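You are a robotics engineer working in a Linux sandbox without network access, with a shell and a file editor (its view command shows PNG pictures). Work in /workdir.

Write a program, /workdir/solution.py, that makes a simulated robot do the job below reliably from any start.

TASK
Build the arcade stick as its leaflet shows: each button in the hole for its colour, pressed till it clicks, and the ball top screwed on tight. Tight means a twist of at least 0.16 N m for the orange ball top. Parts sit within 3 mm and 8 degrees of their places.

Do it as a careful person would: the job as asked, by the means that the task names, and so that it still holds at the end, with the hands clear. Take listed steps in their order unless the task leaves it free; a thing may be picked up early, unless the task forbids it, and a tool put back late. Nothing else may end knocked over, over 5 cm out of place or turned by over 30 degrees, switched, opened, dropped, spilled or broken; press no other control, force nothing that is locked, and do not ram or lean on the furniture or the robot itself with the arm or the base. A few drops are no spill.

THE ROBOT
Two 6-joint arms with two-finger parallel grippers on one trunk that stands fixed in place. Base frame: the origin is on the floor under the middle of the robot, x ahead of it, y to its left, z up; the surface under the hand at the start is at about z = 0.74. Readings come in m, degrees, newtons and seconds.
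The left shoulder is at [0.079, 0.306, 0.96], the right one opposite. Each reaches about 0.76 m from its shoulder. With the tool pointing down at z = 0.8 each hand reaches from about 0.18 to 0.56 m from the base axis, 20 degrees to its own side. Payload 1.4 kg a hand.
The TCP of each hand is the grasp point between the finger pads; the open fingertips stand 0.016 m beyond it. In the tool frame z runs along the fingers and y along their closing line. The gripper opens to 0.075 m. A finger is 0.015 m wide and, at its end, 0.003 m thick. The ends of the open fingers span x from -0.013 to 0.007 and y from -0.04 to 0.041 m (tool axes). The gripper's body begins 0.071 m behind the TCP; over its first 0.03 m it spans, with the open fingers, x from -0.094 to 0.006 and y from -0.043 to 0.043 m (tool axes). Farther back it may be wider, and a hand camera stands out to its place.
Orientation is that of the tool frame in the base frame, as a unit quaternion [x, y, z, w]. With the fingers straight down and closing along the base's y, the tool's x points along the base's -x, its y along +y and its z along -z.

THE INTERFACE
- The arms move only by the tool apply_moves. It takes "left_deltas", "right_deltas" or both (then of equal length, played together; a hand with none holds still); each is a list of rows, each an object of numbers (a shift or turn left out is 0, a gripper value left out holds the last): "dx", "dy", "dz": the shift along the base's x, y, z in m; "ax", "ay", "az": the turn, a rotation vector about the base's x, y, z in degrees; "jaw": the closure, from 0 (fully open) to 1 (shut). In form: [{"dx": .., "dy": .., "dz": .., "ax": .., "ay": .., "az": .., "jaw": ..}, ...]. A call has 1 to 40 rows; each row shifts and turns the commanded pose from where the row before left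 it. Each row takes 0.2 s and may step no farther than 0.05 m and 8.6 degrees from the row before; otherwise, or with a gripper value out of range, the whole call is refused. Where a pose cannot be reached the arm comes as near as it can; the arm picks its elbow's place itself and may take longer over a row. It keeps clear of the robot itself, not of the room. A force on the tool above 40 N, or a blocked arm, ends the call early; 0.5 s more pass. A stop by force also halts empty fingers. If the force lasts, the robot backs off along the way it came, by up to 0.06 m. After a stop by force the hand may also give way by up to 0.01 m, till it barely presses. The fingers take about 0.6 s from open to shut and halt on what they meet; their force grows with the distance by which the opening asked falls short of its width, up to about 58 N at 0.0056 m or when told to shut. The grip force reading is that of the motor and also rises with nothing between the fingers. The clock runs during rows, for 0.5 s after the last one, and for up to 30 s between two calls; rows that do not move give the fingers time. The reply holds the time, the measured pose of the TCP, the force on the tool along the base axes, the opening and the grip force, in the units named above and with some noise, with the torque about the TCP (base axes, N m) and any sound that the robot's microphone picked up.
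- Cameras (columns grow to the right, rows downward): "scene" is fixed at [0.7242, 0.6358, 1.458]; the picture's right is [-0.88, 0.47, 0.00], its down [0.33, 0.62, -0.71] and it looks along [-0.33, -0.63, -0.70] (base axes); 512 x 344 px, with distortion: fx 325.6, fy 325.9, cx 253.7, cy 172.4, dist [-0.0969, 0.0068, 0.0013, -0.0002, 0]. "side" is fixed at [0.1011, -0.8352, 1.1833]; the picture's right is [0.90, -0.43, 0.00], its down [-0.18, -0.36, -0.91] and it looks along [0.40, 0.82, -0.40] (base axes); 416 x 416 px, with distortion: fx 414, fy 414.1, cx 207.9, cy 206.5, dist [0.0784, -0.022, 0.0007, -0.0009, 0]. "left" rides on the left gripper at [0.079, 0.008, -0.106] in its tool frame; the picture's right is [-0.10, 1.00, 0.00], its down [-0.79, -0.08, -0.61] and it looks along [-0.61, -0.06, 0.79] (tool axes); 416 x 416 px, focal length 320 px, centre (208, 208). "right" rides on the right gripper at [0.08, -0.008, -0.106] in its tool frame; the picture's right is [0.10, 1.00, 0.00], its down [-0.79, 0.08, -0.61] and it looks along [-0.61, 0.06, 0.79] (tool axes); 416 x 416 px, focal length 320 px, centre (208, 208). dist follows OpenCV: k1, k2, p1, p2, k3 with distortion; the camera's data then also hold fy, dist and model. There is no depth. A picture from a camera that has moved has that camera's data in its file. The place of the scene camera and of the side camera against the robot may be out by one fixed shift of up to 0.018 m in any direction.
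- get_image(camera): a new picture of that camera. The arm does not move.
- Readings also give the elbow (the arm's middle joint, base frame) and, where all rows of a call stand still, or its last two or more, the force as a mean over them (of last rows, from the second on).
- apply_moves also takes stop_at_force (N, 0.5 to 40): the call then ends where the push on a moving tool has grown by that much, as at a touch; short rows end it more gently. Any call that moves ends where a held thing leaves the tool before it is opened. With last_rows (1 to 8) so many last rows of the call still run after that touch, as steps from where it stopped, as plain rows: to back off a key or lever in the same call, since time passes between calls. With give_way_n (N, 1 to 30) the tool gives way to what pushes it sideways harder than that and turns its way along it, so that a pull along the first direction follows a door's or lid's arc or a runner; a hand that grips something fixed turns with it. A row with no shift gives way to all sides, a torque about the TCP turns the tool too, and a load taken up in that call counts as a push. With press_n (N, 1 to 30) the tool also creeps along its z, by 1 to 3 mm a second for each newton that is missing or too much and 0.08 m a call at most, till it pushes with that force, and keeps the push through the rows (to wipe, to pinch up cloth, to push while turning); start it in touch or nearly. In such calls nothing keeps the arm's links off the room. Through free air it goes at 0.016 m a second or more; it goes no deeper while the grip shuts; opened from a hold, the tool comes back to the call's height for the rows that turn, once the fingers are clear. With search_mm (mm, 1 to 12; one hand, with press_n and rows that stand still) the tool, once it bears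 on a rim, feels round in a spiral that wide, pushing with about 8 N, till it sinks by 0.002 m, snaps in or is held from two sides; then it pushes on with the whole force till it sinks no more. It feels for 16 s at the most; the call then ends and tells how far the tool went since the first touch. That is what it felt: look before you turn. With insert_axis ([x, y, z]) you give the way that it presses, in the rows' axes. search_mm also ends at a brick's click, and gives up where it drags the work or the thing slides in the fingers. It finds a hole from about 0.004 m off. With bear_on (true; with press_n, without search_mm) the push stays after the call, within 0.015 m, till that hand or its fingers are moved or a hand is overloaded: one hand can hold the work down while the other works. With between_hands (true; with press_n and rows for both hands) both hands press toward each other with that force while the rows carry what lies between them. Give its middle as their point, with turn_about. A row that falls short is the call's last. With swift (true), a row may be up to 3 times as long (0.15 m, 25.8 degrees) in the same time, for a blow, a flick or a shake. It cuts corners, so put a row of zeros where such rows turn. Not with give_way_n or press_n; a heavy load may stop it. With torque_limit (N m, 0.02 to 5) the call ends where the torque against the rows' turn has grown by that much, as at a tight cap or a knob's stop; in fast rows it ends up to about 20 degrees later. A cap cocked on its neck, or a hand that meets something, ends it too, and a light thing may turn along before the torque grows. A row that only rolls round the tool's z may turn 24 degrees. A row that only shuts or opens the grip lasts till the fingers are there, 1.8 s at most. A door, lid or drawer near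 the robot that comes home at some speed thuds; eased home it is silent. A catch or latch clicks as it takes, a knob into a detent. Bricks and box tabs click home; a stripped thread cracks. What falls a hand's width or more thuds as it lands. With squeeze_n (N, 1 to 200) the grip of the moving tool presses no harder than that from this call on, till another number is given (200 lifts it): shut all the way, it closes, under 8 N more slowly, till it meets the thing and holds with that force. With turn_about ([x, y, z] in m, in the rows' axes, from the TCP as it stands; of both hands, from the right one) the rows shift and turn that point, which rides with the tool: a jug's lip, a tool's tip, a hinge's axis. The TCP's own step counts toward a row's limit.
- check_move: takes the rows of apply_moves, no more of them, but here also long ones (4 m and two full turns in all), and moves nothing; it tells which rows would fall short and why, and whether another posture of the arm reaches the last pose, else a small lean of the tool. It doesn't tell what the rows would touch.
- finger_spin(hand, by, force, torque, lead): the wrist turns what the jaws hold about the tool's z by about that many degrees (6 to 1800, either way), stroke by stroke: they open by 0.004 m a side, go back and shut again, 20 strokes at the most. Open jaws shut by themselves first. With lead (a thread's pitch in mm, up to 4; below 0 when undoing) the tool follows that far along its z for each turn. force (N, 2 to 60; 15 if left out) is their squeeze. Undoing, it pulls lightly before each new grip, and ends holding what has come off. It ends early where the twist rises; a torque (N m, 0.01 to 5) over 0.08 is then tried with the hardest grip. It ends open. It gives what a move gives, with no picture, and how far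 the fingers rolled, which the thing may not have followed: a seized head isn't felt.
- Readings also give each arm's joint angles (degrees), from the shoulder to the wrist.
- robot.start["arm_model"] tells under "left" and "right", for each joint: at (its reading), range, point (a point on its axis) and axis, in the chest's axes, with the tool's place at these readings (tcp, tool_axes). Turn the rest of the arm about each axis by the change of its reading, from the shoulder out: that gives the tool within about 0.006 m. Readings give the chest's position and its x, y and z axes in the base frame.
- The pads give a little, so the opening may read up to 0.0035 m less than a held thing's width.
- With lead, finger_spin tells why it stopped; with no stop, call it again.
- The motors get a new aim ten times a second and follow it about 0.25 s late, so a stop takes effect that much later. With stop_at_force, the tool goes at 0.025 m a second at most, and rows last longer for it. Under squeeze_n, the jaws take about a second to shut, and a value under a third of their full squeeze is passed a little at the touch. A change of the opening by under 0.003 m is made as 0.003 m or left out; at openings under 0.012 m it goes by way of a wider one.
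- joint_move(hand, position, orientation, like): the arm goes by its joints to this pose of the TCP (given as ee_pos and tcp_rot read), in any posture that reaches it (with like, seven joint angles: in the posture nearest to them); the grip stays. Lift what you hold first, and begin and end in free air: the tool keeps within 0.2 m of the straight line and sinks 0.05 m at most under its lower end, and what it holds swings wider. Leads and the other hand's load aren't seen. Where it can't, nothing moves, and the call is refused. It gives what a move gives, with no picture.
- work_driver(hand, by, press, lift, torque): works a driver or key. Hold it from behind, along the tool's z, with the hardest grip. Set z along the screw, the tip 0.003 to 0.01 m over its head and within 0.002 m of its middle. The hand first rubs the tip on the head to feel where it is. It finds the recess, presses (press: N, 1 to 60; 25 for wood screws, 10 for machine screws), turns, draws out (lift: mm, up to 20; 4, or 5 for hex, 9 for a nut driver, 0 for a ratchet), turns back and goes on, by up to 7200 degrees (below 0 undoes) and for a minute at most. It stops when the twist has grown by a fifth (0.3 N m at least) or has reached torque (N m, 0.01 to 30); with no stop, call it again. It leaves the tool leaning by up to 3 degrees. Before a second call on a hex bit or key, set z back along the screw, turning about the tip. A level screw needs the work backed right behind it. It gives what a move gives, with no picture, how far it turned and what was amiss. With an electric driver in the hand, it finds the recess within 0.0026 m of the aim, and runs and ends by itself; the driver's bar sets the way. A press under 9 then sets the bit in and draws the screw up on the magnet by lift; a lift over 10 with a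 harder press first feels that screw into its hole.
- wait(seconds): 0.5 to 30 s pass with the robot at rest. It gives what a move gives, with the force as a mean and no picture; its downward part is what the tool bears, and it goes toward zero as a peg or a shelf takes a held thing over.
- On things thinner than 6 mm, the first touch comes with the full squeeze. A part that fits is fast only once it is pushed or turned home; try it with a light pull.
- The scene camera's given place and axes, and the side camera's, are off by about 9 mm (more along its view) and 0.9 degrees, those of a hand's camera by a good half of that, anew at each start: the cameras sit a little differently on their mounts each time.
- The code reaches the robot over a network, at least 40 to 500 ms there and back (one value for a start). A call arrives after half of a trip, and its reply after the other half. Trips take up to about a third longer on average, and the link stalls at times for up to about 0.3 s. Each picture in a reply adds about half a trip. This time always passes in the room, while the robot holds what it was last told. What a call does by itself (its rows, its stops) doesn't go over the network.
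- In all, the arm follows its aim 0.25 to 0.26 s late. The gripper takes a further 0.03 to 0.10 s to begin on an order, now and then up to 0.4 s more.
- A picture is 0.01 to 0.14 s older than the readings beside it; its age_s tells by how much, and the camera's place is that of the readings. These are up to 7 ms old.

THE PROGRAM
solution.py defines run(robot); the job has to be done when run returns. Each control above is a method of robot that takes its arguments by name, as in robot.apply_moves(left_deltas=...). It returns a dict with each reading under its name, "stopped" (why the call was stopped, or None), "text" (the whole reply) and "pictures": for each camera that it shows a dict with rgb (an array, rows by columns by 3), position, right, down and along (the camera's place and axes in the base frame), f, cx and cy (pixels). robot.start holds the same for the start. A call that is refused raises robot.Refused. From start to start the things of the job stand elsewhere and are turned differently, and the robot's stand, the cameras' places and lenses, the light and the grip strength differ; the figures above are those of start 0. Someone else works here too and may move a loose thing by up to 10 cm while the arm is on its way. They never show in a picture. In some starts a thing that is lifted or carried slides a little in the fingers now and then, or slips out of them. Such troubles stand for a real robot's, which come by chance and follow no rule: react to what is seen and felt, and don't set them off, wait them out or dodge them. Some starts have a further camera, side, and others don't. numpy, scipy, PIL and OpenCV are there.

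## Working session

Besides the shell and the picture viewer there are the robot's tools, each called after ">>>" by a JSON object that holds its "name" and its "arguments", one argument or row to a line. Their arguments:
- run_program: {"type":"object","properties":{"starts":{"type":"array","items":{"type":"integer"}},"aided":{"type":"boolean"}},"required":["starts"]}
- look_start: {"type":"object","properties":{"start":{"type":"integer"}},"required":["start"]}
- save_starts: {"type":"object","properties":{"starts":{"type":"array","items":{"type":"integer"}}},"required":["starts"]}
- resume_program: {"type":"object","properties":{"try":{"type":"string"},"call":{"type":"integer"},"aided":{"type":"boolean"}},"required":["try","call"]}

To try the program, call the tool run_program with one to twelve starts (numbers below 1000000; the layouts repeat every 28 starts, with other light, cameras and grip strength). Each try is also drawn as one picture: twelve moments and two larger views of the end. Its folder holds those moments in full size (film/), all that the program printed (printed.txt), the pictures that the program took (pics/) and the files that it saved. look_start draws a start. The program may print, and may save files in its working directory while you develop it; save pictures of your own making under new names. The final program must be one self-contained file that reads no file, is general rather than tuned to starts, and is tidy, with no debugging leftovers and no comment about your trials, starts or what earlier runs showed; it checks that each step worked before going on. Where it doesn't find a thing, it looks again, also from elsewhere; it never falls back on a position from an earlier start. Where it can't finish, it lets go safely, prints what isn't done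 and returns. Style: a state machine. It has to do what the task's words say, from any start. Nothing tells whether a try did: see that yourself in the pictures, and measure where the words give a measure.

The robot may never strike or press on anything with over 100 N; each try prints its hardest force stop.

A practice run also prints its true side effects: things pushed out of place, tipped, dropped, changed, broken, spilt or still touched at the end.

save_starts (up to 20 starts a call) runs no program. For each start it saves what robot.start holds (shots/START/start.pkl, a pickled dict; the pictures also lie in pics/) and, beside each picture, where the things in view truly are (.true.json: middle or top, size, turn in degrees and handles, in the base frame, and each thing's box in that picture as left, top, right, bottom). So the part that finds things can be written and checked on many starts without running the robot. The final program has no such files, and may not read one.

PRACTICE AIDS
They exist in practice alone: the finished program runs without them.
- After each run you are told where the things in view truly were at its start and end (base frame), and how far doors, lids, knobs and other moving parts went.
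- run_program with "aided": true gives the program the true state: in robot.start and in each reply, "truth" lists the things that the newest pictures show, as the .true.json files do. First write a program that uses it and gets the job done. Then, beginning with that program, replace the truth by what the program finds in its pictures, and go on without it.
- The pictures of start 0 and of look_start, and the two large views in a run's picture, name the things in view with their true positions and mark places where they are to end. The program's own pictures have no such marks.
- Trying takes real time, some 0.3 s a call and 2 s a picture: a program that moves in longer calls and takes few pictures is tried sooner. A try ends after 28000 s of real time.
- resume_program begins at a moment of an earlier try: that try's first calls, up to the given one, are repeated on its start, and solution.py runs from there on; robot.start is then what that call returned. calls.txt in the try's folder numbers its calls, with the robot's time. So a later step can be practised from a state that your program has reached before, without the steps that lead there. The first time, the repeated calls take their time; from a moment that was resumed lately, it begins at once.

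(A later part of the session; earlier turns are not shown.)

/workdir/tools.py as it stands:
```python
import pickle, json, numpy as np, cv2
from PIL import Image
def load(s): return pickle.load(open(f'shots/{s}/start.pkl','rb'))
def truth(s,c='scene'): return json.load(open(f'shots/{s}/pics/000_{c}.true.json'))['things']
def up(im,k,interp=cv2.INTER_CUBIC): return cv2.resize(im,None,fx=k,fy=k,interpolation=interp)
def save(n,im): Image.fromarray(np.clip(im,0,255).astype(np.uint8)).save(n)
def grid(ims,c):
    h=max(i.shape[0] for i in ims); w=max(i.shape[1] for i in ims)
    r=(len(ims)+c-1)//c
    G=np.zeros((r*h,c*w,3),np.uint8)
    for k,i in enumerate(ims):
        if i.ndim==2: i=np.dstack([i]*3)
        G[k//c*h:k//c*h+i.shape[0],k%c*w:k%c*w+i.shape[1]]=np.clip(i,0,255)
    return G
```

View /workdir/v/g0.png

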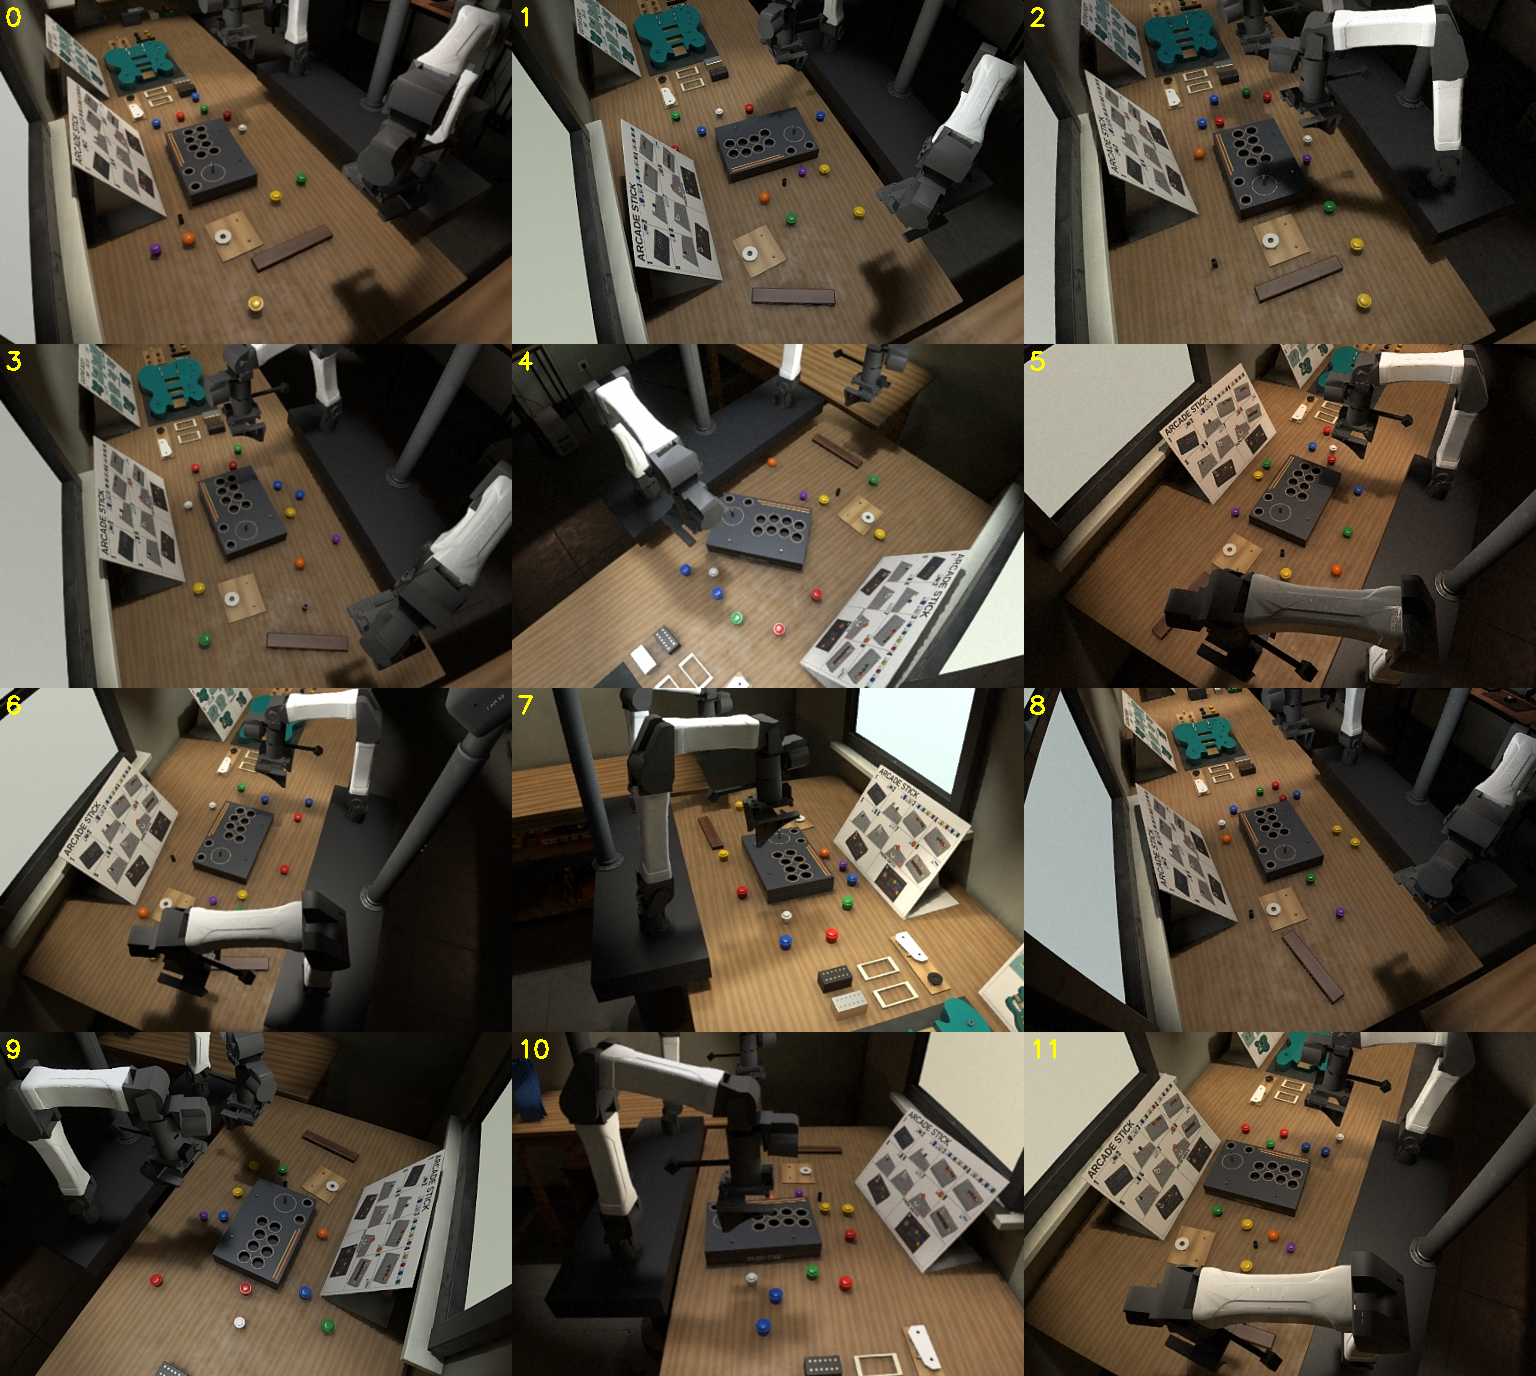

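View /workdir/v/g1.png

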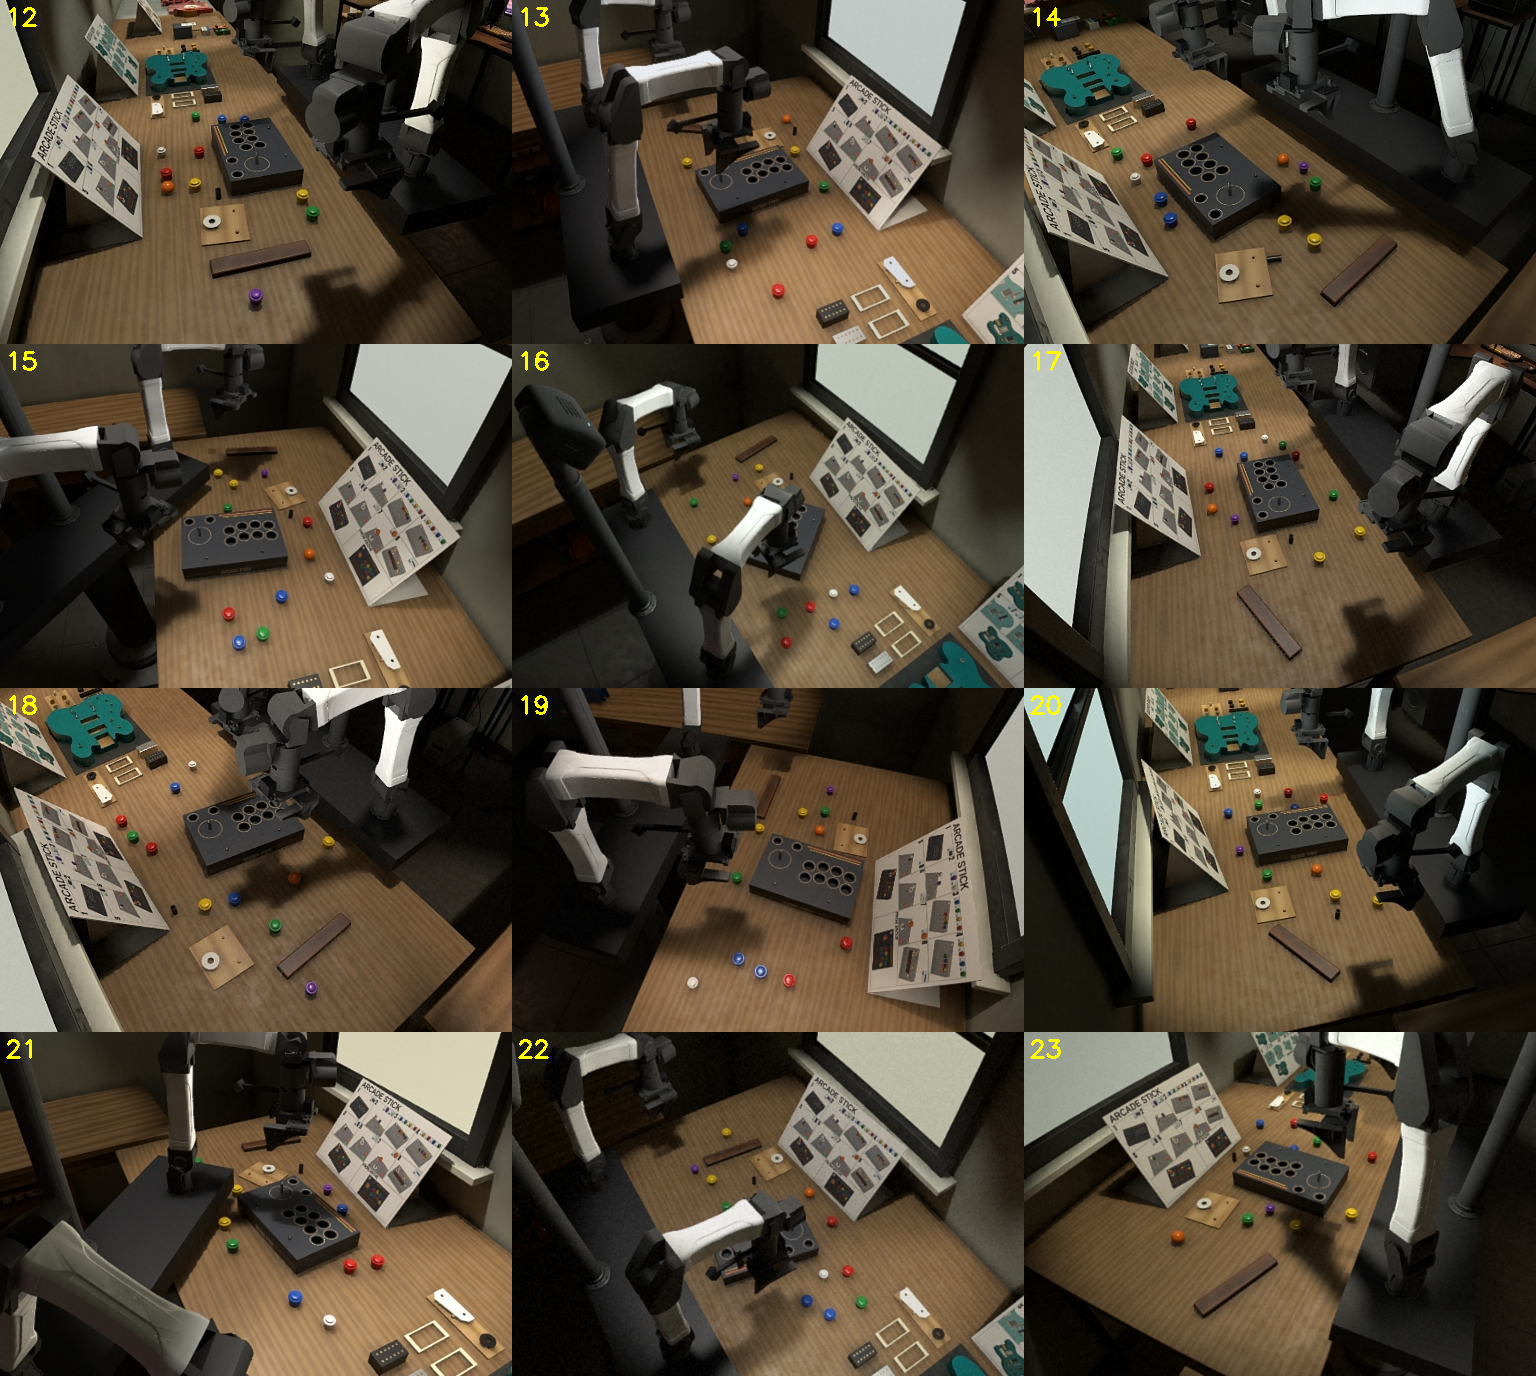

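View /workdir/v/g2.png

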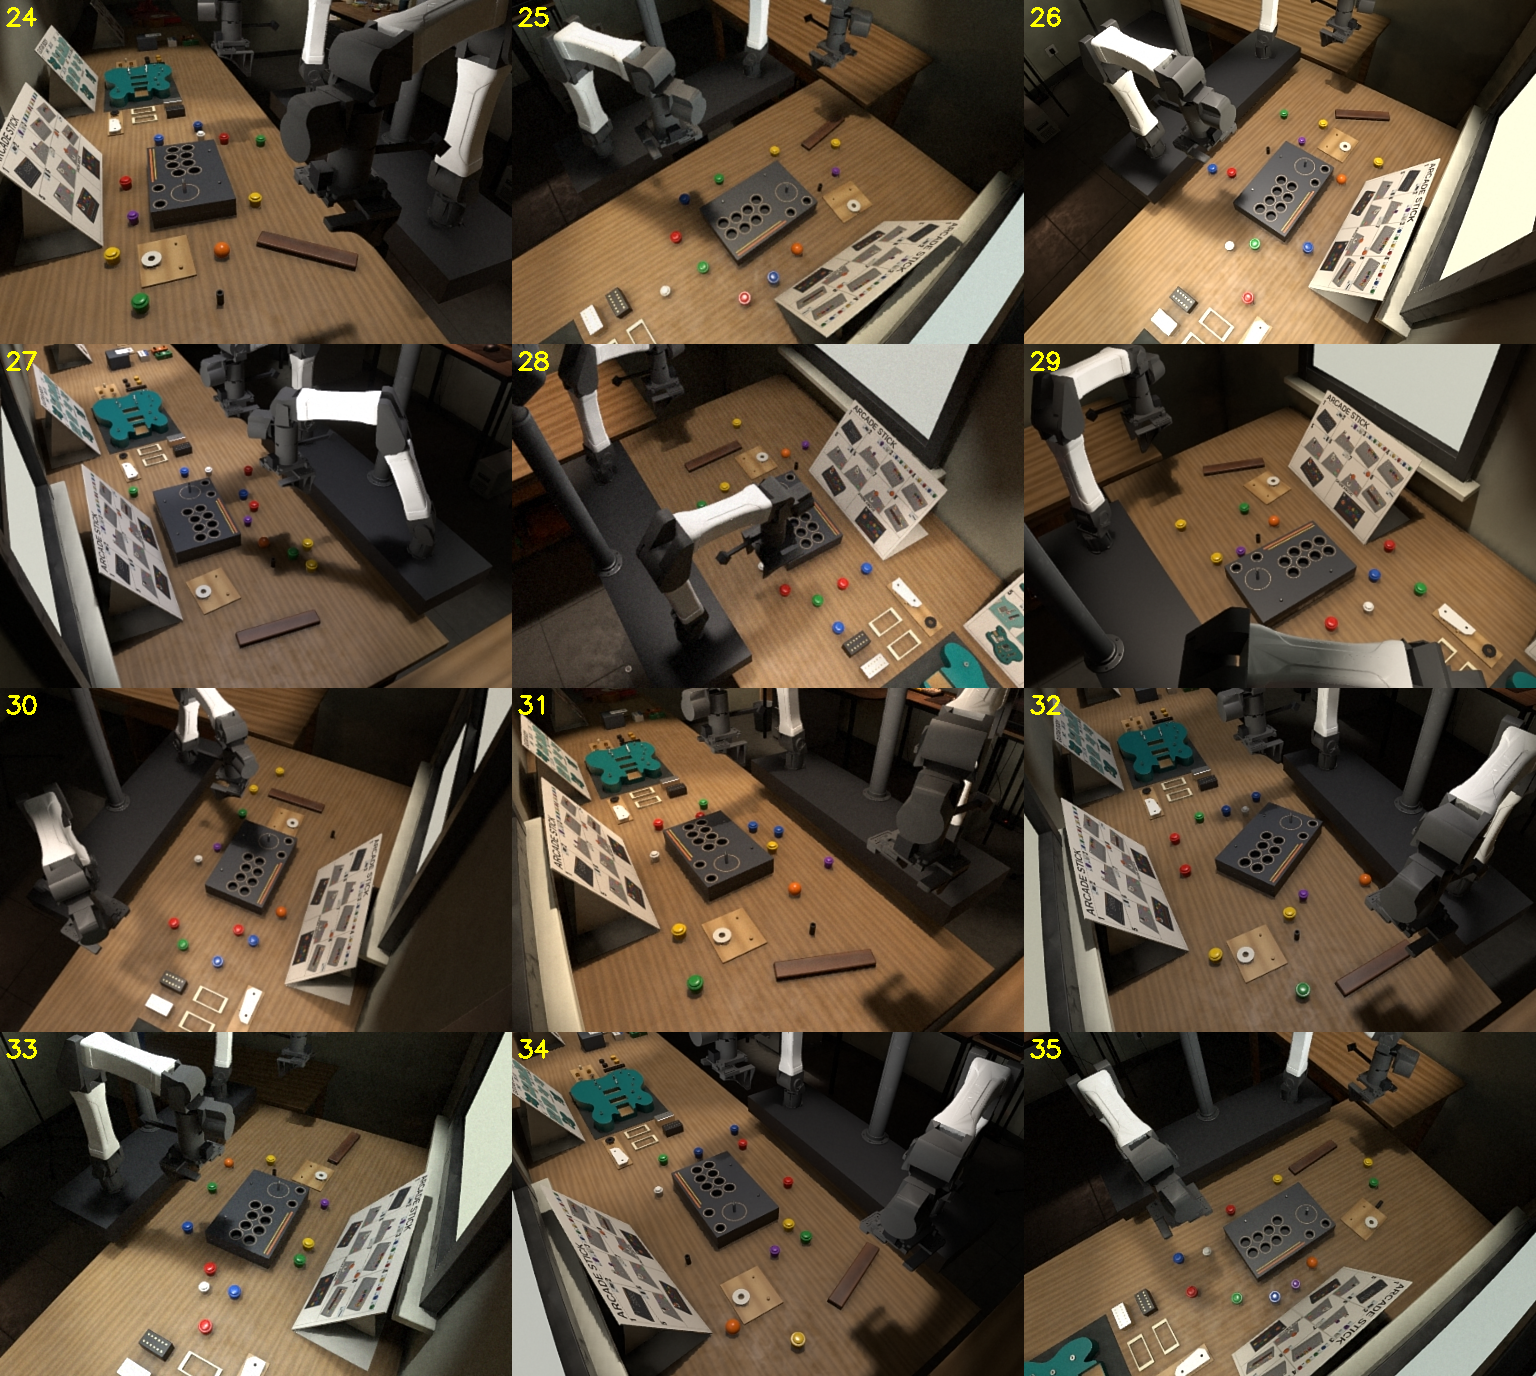

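```bash
cd /workdir; python3 -c "
from tools import *
import matplotlib
" ; python3 -c "
from tools import *
for s in range(28):
    t=truth(s)
    print(s,' | '.join(f\"{x['name'].replace(' arcade button','').replace('small ','s').split()[-1] if 'pick' not in x['name'] else 'PU'} {x['centre'][0]:.2f},{x['centre'][1]:.2f}\"+(f\" z{x['centre'][2]} y{x['yaw']:.0f}\" if 'button' not in x['name'] and 'ball' not in x['name'] else '')+(f\" T{x['tilt']}\" if x['tilt'] else '') for x in t))
print(set((x['name'],tuple(x['size']),tuple(x['foot_top_z'])) for s in range(40) for x in truth(s)))
print(set(k for s in range(40) for x in truth(s) for k in x))
"; pip list 2>/dev/null
```

```text
0 case 0.51,-0.10 z0.789 y-93 | cover 0.66,0.07 z0.755 y-107 | washer 0.58,0.17 z0.755 y-90 | rest 0.44,0.28 z0.748 y-1 | red 0.36,-0.30 | yellow 0.59,0.37 | green 0.42,-0.38 | blue 0.42,-0.48 | green 0.29,0.10 | blue 0.60,-0.38 | red 0.51,-0.38 | yellow 0.40,0.12 | swhite 0.34,-0.20 | spurple 0.75,0.14 | top 0.66,0.14 | PU 0.43,-0.54 z0.757 y-90
1 case 0.45,-0.03 z0.789 y-4 | cover 0.45,0.13 z0.755 y-38 | washer 0.64,0.30 z0.755 y-85 | rest 0.58,0.46 z0.748 y-25 | red 0.74,-0.13 | yellow 0.29,0.32 | green 0.70,-0.28 | blue 0.63,-0.18 | green 0.49,0.26 | blue 0.21,-0.07 | red 0.44,-0.21 | yellow 0.31,0.14 | swhite 0.55,-0.24 | spurple 0.38,0.12 | top 0.53,0.15 | PU 0.48,-0.44 z0.757 y-90
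2 case 0.47,0.02 z0.789 y-90 | cover 0.67,0.27 z0.755 y22 | washer 0.51,0.26 z0.755 y-88 | rest 0.48,0.38 z0.748 y2 | red 0.34,-0.28 | yellow 0.37,0.49 | green 0.40,-0.33 | blue 0.52,-0.33 | green 0.33,0.22 | blue 0.58,-0.23 | red 0.53,-0.21 | yellow 0.32,0.35 | swhite 0.28,-0.03 | spurple 0.32,0.04 | top 0.62,-0.10 | board 0.49,0.26 z0.747 y-88
3 case 0.47,-0.11 z0.789 y-87 | cover 0.39,0.26 z0.755 y-46 | washer 0.58,0.17 z0.755 y-91 | rest 0.42,0.35 z0.748 y157 | red 0.56,-0.35 | yellow 0.31,-0.05 | green 0.38,-0.39 | blue 0.25,-0.11 | green 0.68,0.25 | blue 0.30,-0.17 | red 0.43,-0.32 | yellow 0.66,0.10 | swhite 0.62,-0.19 | spurple 0.21,0.09 | top 0.35,0.13 | PU 0.43,-0.54 z0.757 y-90
4 case 0.37,-0.12 z0.789 y33 | cover 0.45,0.18 z0.755 y-31 | washer 0.58,0.17 z0.755 y-90 | rest 0.32,0.35 z0.748 y3 | red 0.62,-0.30 | yellow 0.65,0.15 | green 0.52,-0.36 | blue 0.30,-0.38 | green 0.51,0.32 | blue 0.43,-0.35 | red 0.63,-0.15 | yellow 0.43,0.12 | swhite 0.37,-0.32 | spurple 0.37,0.09 | top 0.18,0.12 | PU 0.43,-0.54 z0.757 y-90
5 case 0.47,-0.13 z0.789 y-90 | cover 0.42,0.07 z0.755 y178 | washer 0.57,0.14 z0.755 y-95 | rest 0.59,0.35 z0.748 y-98 | red 0.43,-0.36 | yellow 0.63,-0.16 | green 0.63,-0.22 | blue 0.29,-0.27 | green 0.27,-0.09 | blue 0.52,-0.39 | red 0.51,-0.50 | yellow 0.38,0.13 | swhite 0.45,-0.41 | spurple 0.62,0.01 | top 0.25,0.05 | PU 0.43,-0.59 z0.757 y-90
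6 case 0.45,-0.12 z0.789 y-91 | cover 0.64,0.02 z0.755 y180 | washer 0.59,0.19 z0.755 y-93 | rest 0.30,0.30 z0.748 y19 | red 0.25,-0.07 | yellow 0.54,0.35 | green 0.53,-0.39 | blue 0.42,-0.36 | green 0.34,0.14 | blue 0.24,-0.40 | red 0.27,-0.31 | yellow 0.35,0.07 | swhite 0.61,-0.26 | spurple 0.44,0.12 | top 0.64,0.24 | PU 0.43,-0.54 z0.757 y-90
7 case 0.47,-0.03 z0.789 y-90 | cover 0.58,0.32 z0.747 y-166 T90 | washer 0.62,0.24 z0.755 y-81 | rest 0.28,0.26 z0.748 y-86 | red 0.31,-0.12 | yellow 0.29,0.08 | green 0.57,-0.26 | blue 0.36,-0.35 | green 0.51,0.36 | blue 0.63,-0.17 | red 0.48,-0.36 | yellow 0.43,0.40 | swhite 0.39,-0.26 | spurple 0.64,-0.09 | top 0.61,-0.01 | PU 0.43,-0.49 z0.757 y-90
8 case 0.47,-0.08 z0.789 y-90 | cover 0.65,0.17 z0.755 y-39 | washer 0.58,0.17 z0.755 y-90 | rest 0.55,0.37 z0.748 y103 | red 0.36,-0.38 | yellow 0.25,-0.05 | green 0.43,-0.37 | blue 0.57,-0.30 | green 0.43,0.12 | blue 0.30,-0.29 | red 0.36,-0.28 | yellow 0.22,0.03 | swhite 0.63,-0.23 | spurple 0.41,0.26 | top 0.63,-0.15 | PU 0.43,-0.54 z0.757 y-90
9 case 0.52,-0.08 z0.789 y-90 | cover 0.49,0.11 z0.755 y47 | washer 0.64,0.17 z0.755 y-104 | rest 0.57,0.36 z0.748 y170 | red 0.30,-0.36 | yellow 0.36,0.14 | green 0.77,-0.27 | blue 0.69,-0.21 | green 0.46,0.16 | blue 0.37,-0.09 | red 0.54,-0.27 | yellow 0.37,0.01 | swhite 0.56,-0.35 | spurple 0.31,-0.12 | top 0.67,-0.01 | board 0.61,0.18 z0.747 y-104
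10 case 0.37,-0.14 z0.789 y3 | cover 0.56,0.02 z0.755 y-62 | washer 0.54,0.18 z0.755 y-93 | rest 0.59,0.34 z0.748 y177 | red 0.57,-0.33 | yellow 0.57,-0.04 | green 0.49,-0.29 | blue 0.40,-0.36 | green 0.38,0.21 | blue 0.37,-0.44 | red 0.62,-0.16 | yellow 0.64,-0.05 | swhite 0.34,-0.31 | spurple 0.50,0.04 | top 0.41,0.01 | PU 0.48,-0.54 z0.757 y-90
11 case 0.48,-0.12 z0.789 y-175 | cover 0.40,0.10 z0.755 y-126 | washer 0.60,0.18 z0.755 y-81 | rest 0.35,0.34 z0.748 y-176 | red 0.48,-0.34 | yellow 0.45,0.05 | green 0.50,-0.27 | blue 0.31,-0.31 | green 0.55,0.04 | blue 0.38,-0.30 | red 0.62,-0.31 | yellow 0.39,0.17 | swhite 0.28,-0.39 | spurple 0.30,0.07 | top 0.36,0.06 | PU 0.43,-0.54 z0.757 y-90
12 case 0.38,0.01 z0.789 y-89 | cover 0.51,0.15 z0.755 y116 | washer 0.54,0.24 z0.755 y-96 | rest 0.46,0.38 z0.748 y0 | red 0.64,0.03 | yellow 0.30,0.22 | green 0.52,-0.29 | blue 0.35,-0.21 | green 0.30,0.28 | blue 0.43,-0.24 | red 0.53,-0.06 | yellow 0.57,0.10 | swhite 0.65,-0.09 | spurple 0.50,0.47 | top 0.64,0.09 | board 0.52,0.25 z0.747 y-96
13 case 0.47,-0.09 z0.789 y4 | cover 0.73,0.12 z0.755 y-16 | washer 0.63,0.12 z0.755 y-90 | rest 0.40,0.28 z0.748 y-30 | red 0.54,-0.37 | yellow 0.31,0.09 | green 0.31,-0.30 | blue 0.63,-0.36 | green 0.68,-0.19 | blue 0.38,-0.26 | red 0.39,-0.48 | yellow 0.67,0.00 | swhite 0.31,-0.36 | spurple 0.42,0.06 | top 0.73,0.20
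14 case 0.47,-0.13 z0.789 y-90 | cover 0.49,0.15 z0.747 y58 T90 | washer 0.59,0.12 z0.755 y-119 | rest 0.36,0.29 z0.748 y3 | red 0.38,-0.42 | yellow 0.41,0.09 | green 0.62,-0.42 | blue 0.62,-0.09 | green 0.26,0.04 | blue 0.61,-0.17 | red 0.57,-0.34 | yellow 0.40,0.18 | swhite 0.62,-0.28 | spurple 0.24,-0.03 | top 0.26,-0.09 | PU 0.43,-0.59 z0.757 y-90
15 case 0.38,0.25 z0.789 y41 | cover 0.48,0.47 z0.755 y-16 | washer 0.42,0.58 z0.755 y-32 | rest 0.16,0.72 z0.748 y-142 | red 0.51,0.05 | yellow 0.23,0.49 | green 0.61,0.05 | blue 0.60,0.17 | green 0.28,0.37 | blue 0.57,0.00 | red 0.54,0.46 | yellow 0.14,0.51 | swhite 0.69,0.29 | spurple 0.29,0.61 | top 0.60,0.34 | board 0.41,0.55 z0.747 y-32
16 case 0.50,0.02 z0.789 y36 | cover 0.70,0.27 z0.755 y-41 | washer 0.63,0.28 z0.755 y-90 | rest 0.67,0.50 z0.748 y-170 | red 0.28,-0.31 | yellow 0.61,0.38 | green 0.32,-0.22 | blue 0.57,-0.28 | green 0.29,0.36 | blue 0.44,-0.34 | red 0.41,-0.25 | yellow 0.27,0.16 | swhite 0.51,-0.25 | spurple 0.49,0.39 | top 0.47,0.25 | PU 0.48,-0.44 z0.757 y-90
17 case 0.44,-0.02 z0.789 y-90 | cover 0.45,0.19 z0.755 y-113 | washer 0.57,0.21 z0.755 y-90 | rest 0.59,0.41 z0.748 y111 | red 0.65,-0.11 | yellow 0.24,0.23 | green 0.33,-0.28 | blue 0.50,-0.25 | green 0.25,0.05 | blue 0.58,-0.31 | red 0.30,-0.20 | yellow 0.40,0.28 | swhite 0.39,-0.35 | spurple 0.60,0.07 | top 0.66,-0.00 | board 0.55,0.21 z0.747 y-90
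18 case 0.37,0.06 z0.789 y169 | cover 0.66,0.17 z0.755 y-9 | washer 0.66,0.34 z0.755 y-92 | rest 0.43,0.45 z0.748 y-177 | red 0.65,-0.19 | yellow 0.20,0.24 | green 0.65,-0.11 | blue 0.44,-0.22 | green 0.48,0.36 | blue 0.52,0.24 | red 0.62,-0.04 | yellow 0.59,0.21 | swhite 0.34,-0.28 | spurple 0.51,0.53 | top 0.35,0.28 | board 0.63,0.34 z0.747 y-92
19 case 0.56,-0.05 z0.789 y-6 | cover 0.68,0.25 z0.755 y-147 | washer 0.71,0.15 z0.755 y-89 | rest 0.36,0.27 z0.748 y88 | red 0.57,-0.36 | yellow 0.37,0.10 | green 0.35,-0.10 | blue 0.50,-0.35 | green 0.57,0.24 | blue 0.43,-0.34 | red 0.70,-0.22 | yellow 0.50,0.21 | swhite 0.34,-0.43 | spurple 0.57,0.35 | top 0.57,0.15
20 case 0.42,-0.09 z0.789 y-178 | cover 0.38,0.26 z0.755 y-179 | washer 0.58,0.17 z0.755 y-90 | rest 0.51,0.36 z0.748 y124 | red 0.26,-0.28 | yellow 0.37,0.20 | green 0.51,-0.30 | blue 0.38,-0.24 | green 0.55,0.07 | blue 0.62,-0.27 | red 0.38,-0.35 | yellow 0.26,0.25 | swhite 0.50,-0.38 | spurple 0.61,-0.06 | top 0.39,0.08 | PU 0.43,-0.54 z0.757 y-90
21 case 0.36,0.37 z0.789 y-41 | cover 0.31,0.65 z0.755 y-115 | washer 0.21,0.62 z0.755 y-21 | rest 0.17,0.80 z0.748 y38 | red 0.54,0.26 | yellow 0.16,0.47 | green 0.23,0.23 | blue 0.43,0.12 | green -0.02,0.57 | blue 0.48,0.47 | red 0.60,0.30 | yellow 0.18,0.31 | swhite 0.52,0.08 | spurple 0.42,0.56 | top 0.29,0.55 T115 | board 0.20,0.59 z0.747 y-21
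22 case 0.43,-0.10 z0.789 y168 | cover 0.54,0.12 z0.755 y136 | washer 0.66,0.17 z0.755 y-90 | rest 0.54,0.28 z0.748 y-5 | red 0.60,-0.32 | yellow 0.41,0.20 | green 0.57,-0.42 | blue 0.47,-0.40 | green 0.40,0.07 | blue 0.44,-0.33 | red 0.66,-0.15 | yellow 0.56,0.37 | swhite 0.53,-0.29 | spurple 0.38,0.27 | top 0.67,-0.02 | PU 0.48,-0.54 z0.757 y-90
23 case 0.44,-0.03 z0.789 y-4 | cover 0.66,-0.06 z0.755 y84 | washer 0.62,0.17 z0.755 y-88 | rest 0.40,0.37 z0.748 y67 | red 0.23,-0.26 | yellow 0.22,0.04 | green 0.44,-0.27 | blue 0.68,-0.29 | green 0.47,0.18 | blue 0.49,-0.18 | red 0.56,-0.35 | yellow 0.34,0.15 | swhite 0.64,-0.11 | spurple 0.44,0.12 | top 0.61,0.32 | PU 0.48,-0.54 z0.757 y-90
24 case 0.51,-0.12 z0.789 y-93 | cover 0.52,0.27 z0.755 y-85 | washer 0.63,0.12 z0.755 y-90 | rest 0.31,0.20 z0.748 y142 | red 0.67,-0.17 | yellow 0.36,0.00 | green 0.25,-0.28 | blue 0.56,-0.39 | green 0.66,0.23 | blue 0.42,-0.44 | red 0.36,-0.33 | yellow 0.71,0.10 | swhite 0.43,-0.37 | spurple 0.66,-0.02 | top 0.48,0.15 | PU 0.48,-0.59 z0.757 y-90
25 case 0.50,-0.02 z0.789 y-92 | cover 0.56,0.19 z0.755 y-111 | washer 0.68,0.22 z0.755 y-98 | rest 0.39,0.38 z0.748 y95 | red 0.68,-0.22 | yellow 0.46,0.36 | green 0.54,-0.26 | blue 0.69,-0.12 | green 0.32,-0.05 | blue 0.32,-0.18 | red 0.41,-0.27 | yellow 0.35,0.17 | swhite 0.53,-0.37 | spurple 0.55,0.27 | top 0.67,-0.01
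26 case 0.47,-0.13 z0.789 y-90 | cover 0.32,-0.03 z0.755 y96 | washer 0.55,0.15 z0.755 y-92 | rest 0.53,0.34 z0.748 y-148 | red 0.27,-0.18 | yellow 0.68,0.15 | green 0.50,-0.34 | blue 0.21,-0.21 | green 0.27,0.15 | blue 0.64,-0.26 | red 0.57,-0.48 | yellow 0.42,0.19 | swhite 0.44,-0.39 | spurple 0.40,0.08 | top 0.60,0.02 | board 0.52,0.15 z0.747 y-92
27 case 0.53,-0.19 z0.789 y86 | cover 0.39,0.08 z0.755 y125 | washer 0.61,0.09 z0.755 y-87 | rest 0.48,0.28 z0.748 y172 | red 0.26,-0.35 | yellow 0.26,0.07 | green 0.67,-0.42 | blue 0.33,-0.23 | green 0.32,0.08 | blue 0.47,-0.45 | red 0.33,-0.16 | yellow 0.30,0.14 | swhite 0.39,-0.41 | spurple 0.38,-0.11 | top 0.38,-0.00 | board 0.58,0.09 z0.747 y-87
{('white dust washer', (0.042, 0.042, 0.002), (0.754, 0.756)), ('small purple arcade button', (0.028, 0.028, 0.033), (0.74, 0.773)), ('orange ball top', (0.034, 0.034, 0.033), (0.731, 0.783)), ('lever parts board', (0.124, 0.112, 0.014), (0.74, 0.754)), ('black shaft cover', (0.014, 0.014, 0.031), (0.74, 0.771)), ('black pickup', (0.038, 0.07, 0.034), (0.74, 0.774)), ('silver pickup', (0.038, 0.07, 0.034), (0.74, 0.774)), ('small white arcade button', (0.028, 0.028, 0.033), (0.74, 0.773)), ('grey arcade stick case', (0.3, 0.2, 0.098), (0.74, 0.838)), ('black shaft cover', (0.014, 0.014, 0.031), (0.738, 0.756)), ('wooden palm rest', (0.22, 0.04, 0.017), (0.74, 0.757)), ('red arcade button', (0.034, 0.034, 0.033), (0.74, 0.773)), ('orange ball top', (0.034, 0.034, 0.033), (0.74, 0.773)), ('blue arcade button', (0.034, 0.034, 0.033), (0.74, 0.773)), ('green arcade button', (0.034, 0.034, 0.033), (0.74, 0.773)), ('yellow arcade button', (0.034, 0.034, 0.033), (0.74, 0.773)), ('black shaft cover', (0.014, 0.014, 0.031), (0.737, 0.757))}
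{'size', 'centre', 'box', 'yaw', 'tilt', 'foot_top_z', 'name'}Traceback (most recent call last):
  File "<string>", line 3, in <module>
    import matplotlib
ModuleNotFoundError: No module named 'matplotlib'
```

>>> {"name": "look_start", "arguments": {
  "start": 14
}}

```text
clock: 0.0
left_ee_pos: [0.2716, 0.0314, 1.0001]
left_tcp_rot: [0.001, 1.0, -0.001, 0.003]
left_wrist_force: [-0.3, -0.5, 0.1]
left_ft_torque: [-0.01, -0.03, 0.04]
left_gripper_width: 0.0751
left_grip_force: 0.0
left_joint angles: [46.5, 22.3, 0.0, 73.2, 84.2, 90.1, 46.4]
left_elbow: [0.1431, 0.213, 1.2041]
right_ee_pos: [0.3309, -0.2941, 0.9792]
right_tcp_rot: [-0.001, 1.0, 0.003, 0.006]
right_wrist_force: [0.0, 0.3, 0.3]
right_ft_torque: [-0.02, 0.02, 0.0]
right_gripper_width: 0.0751
right_grip_force: 0.1
right_joint angles: [0.9, 8.7, 0.0, 95.3, 75.3, 89.7, 0.9]
right_elbow: [0.12, -0.2989, 1.221]
chest position: [0.0001, -0.0001, 0.9601]
chest axes: [[1.0, 0.0, 0.0], [0.0, 1.0, 0.0], [0.0, 0.0, 1.0]]
pictures: runs/003_start14/pics/000_scene.png, runs/003_start14/pics/000_right.png, runs/003_start14/pics/000_left.png, runs/003_start14/pics/000_side.png
```

```bash
cd /workdir; ls -R runs | head -30; python3 -c "
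from tools import *
ims=[np.array(Image.open(f'runs/003_start14/pics/000_{c}.png').convert('RGB')) for c in ['scene','left']]
save('v/a.png',grid([up(i,2) for i in ims],2))
for s in range(28,40):
    t=truth(s)
    print(s,[(x['name'],x['centre'],x['tilt'],x['yaw']) for x in t if x['tilt']])
"
```

```text
runs:
003_start14

runs/003_start14:
pics

runs/003_start14/pics:
000_left.json
000_left.png
000_right.json
000_right.png
000_scene.json
000_scene.png
000_side.json
000_side.png
28 []
29 []
30 []
31 []
32 []
33 []
34 []
35 [('black shaft cover', [0.58, 0.318, 0.747], 90, -166.0)]
36 []
37 []
38 []
39 []
```

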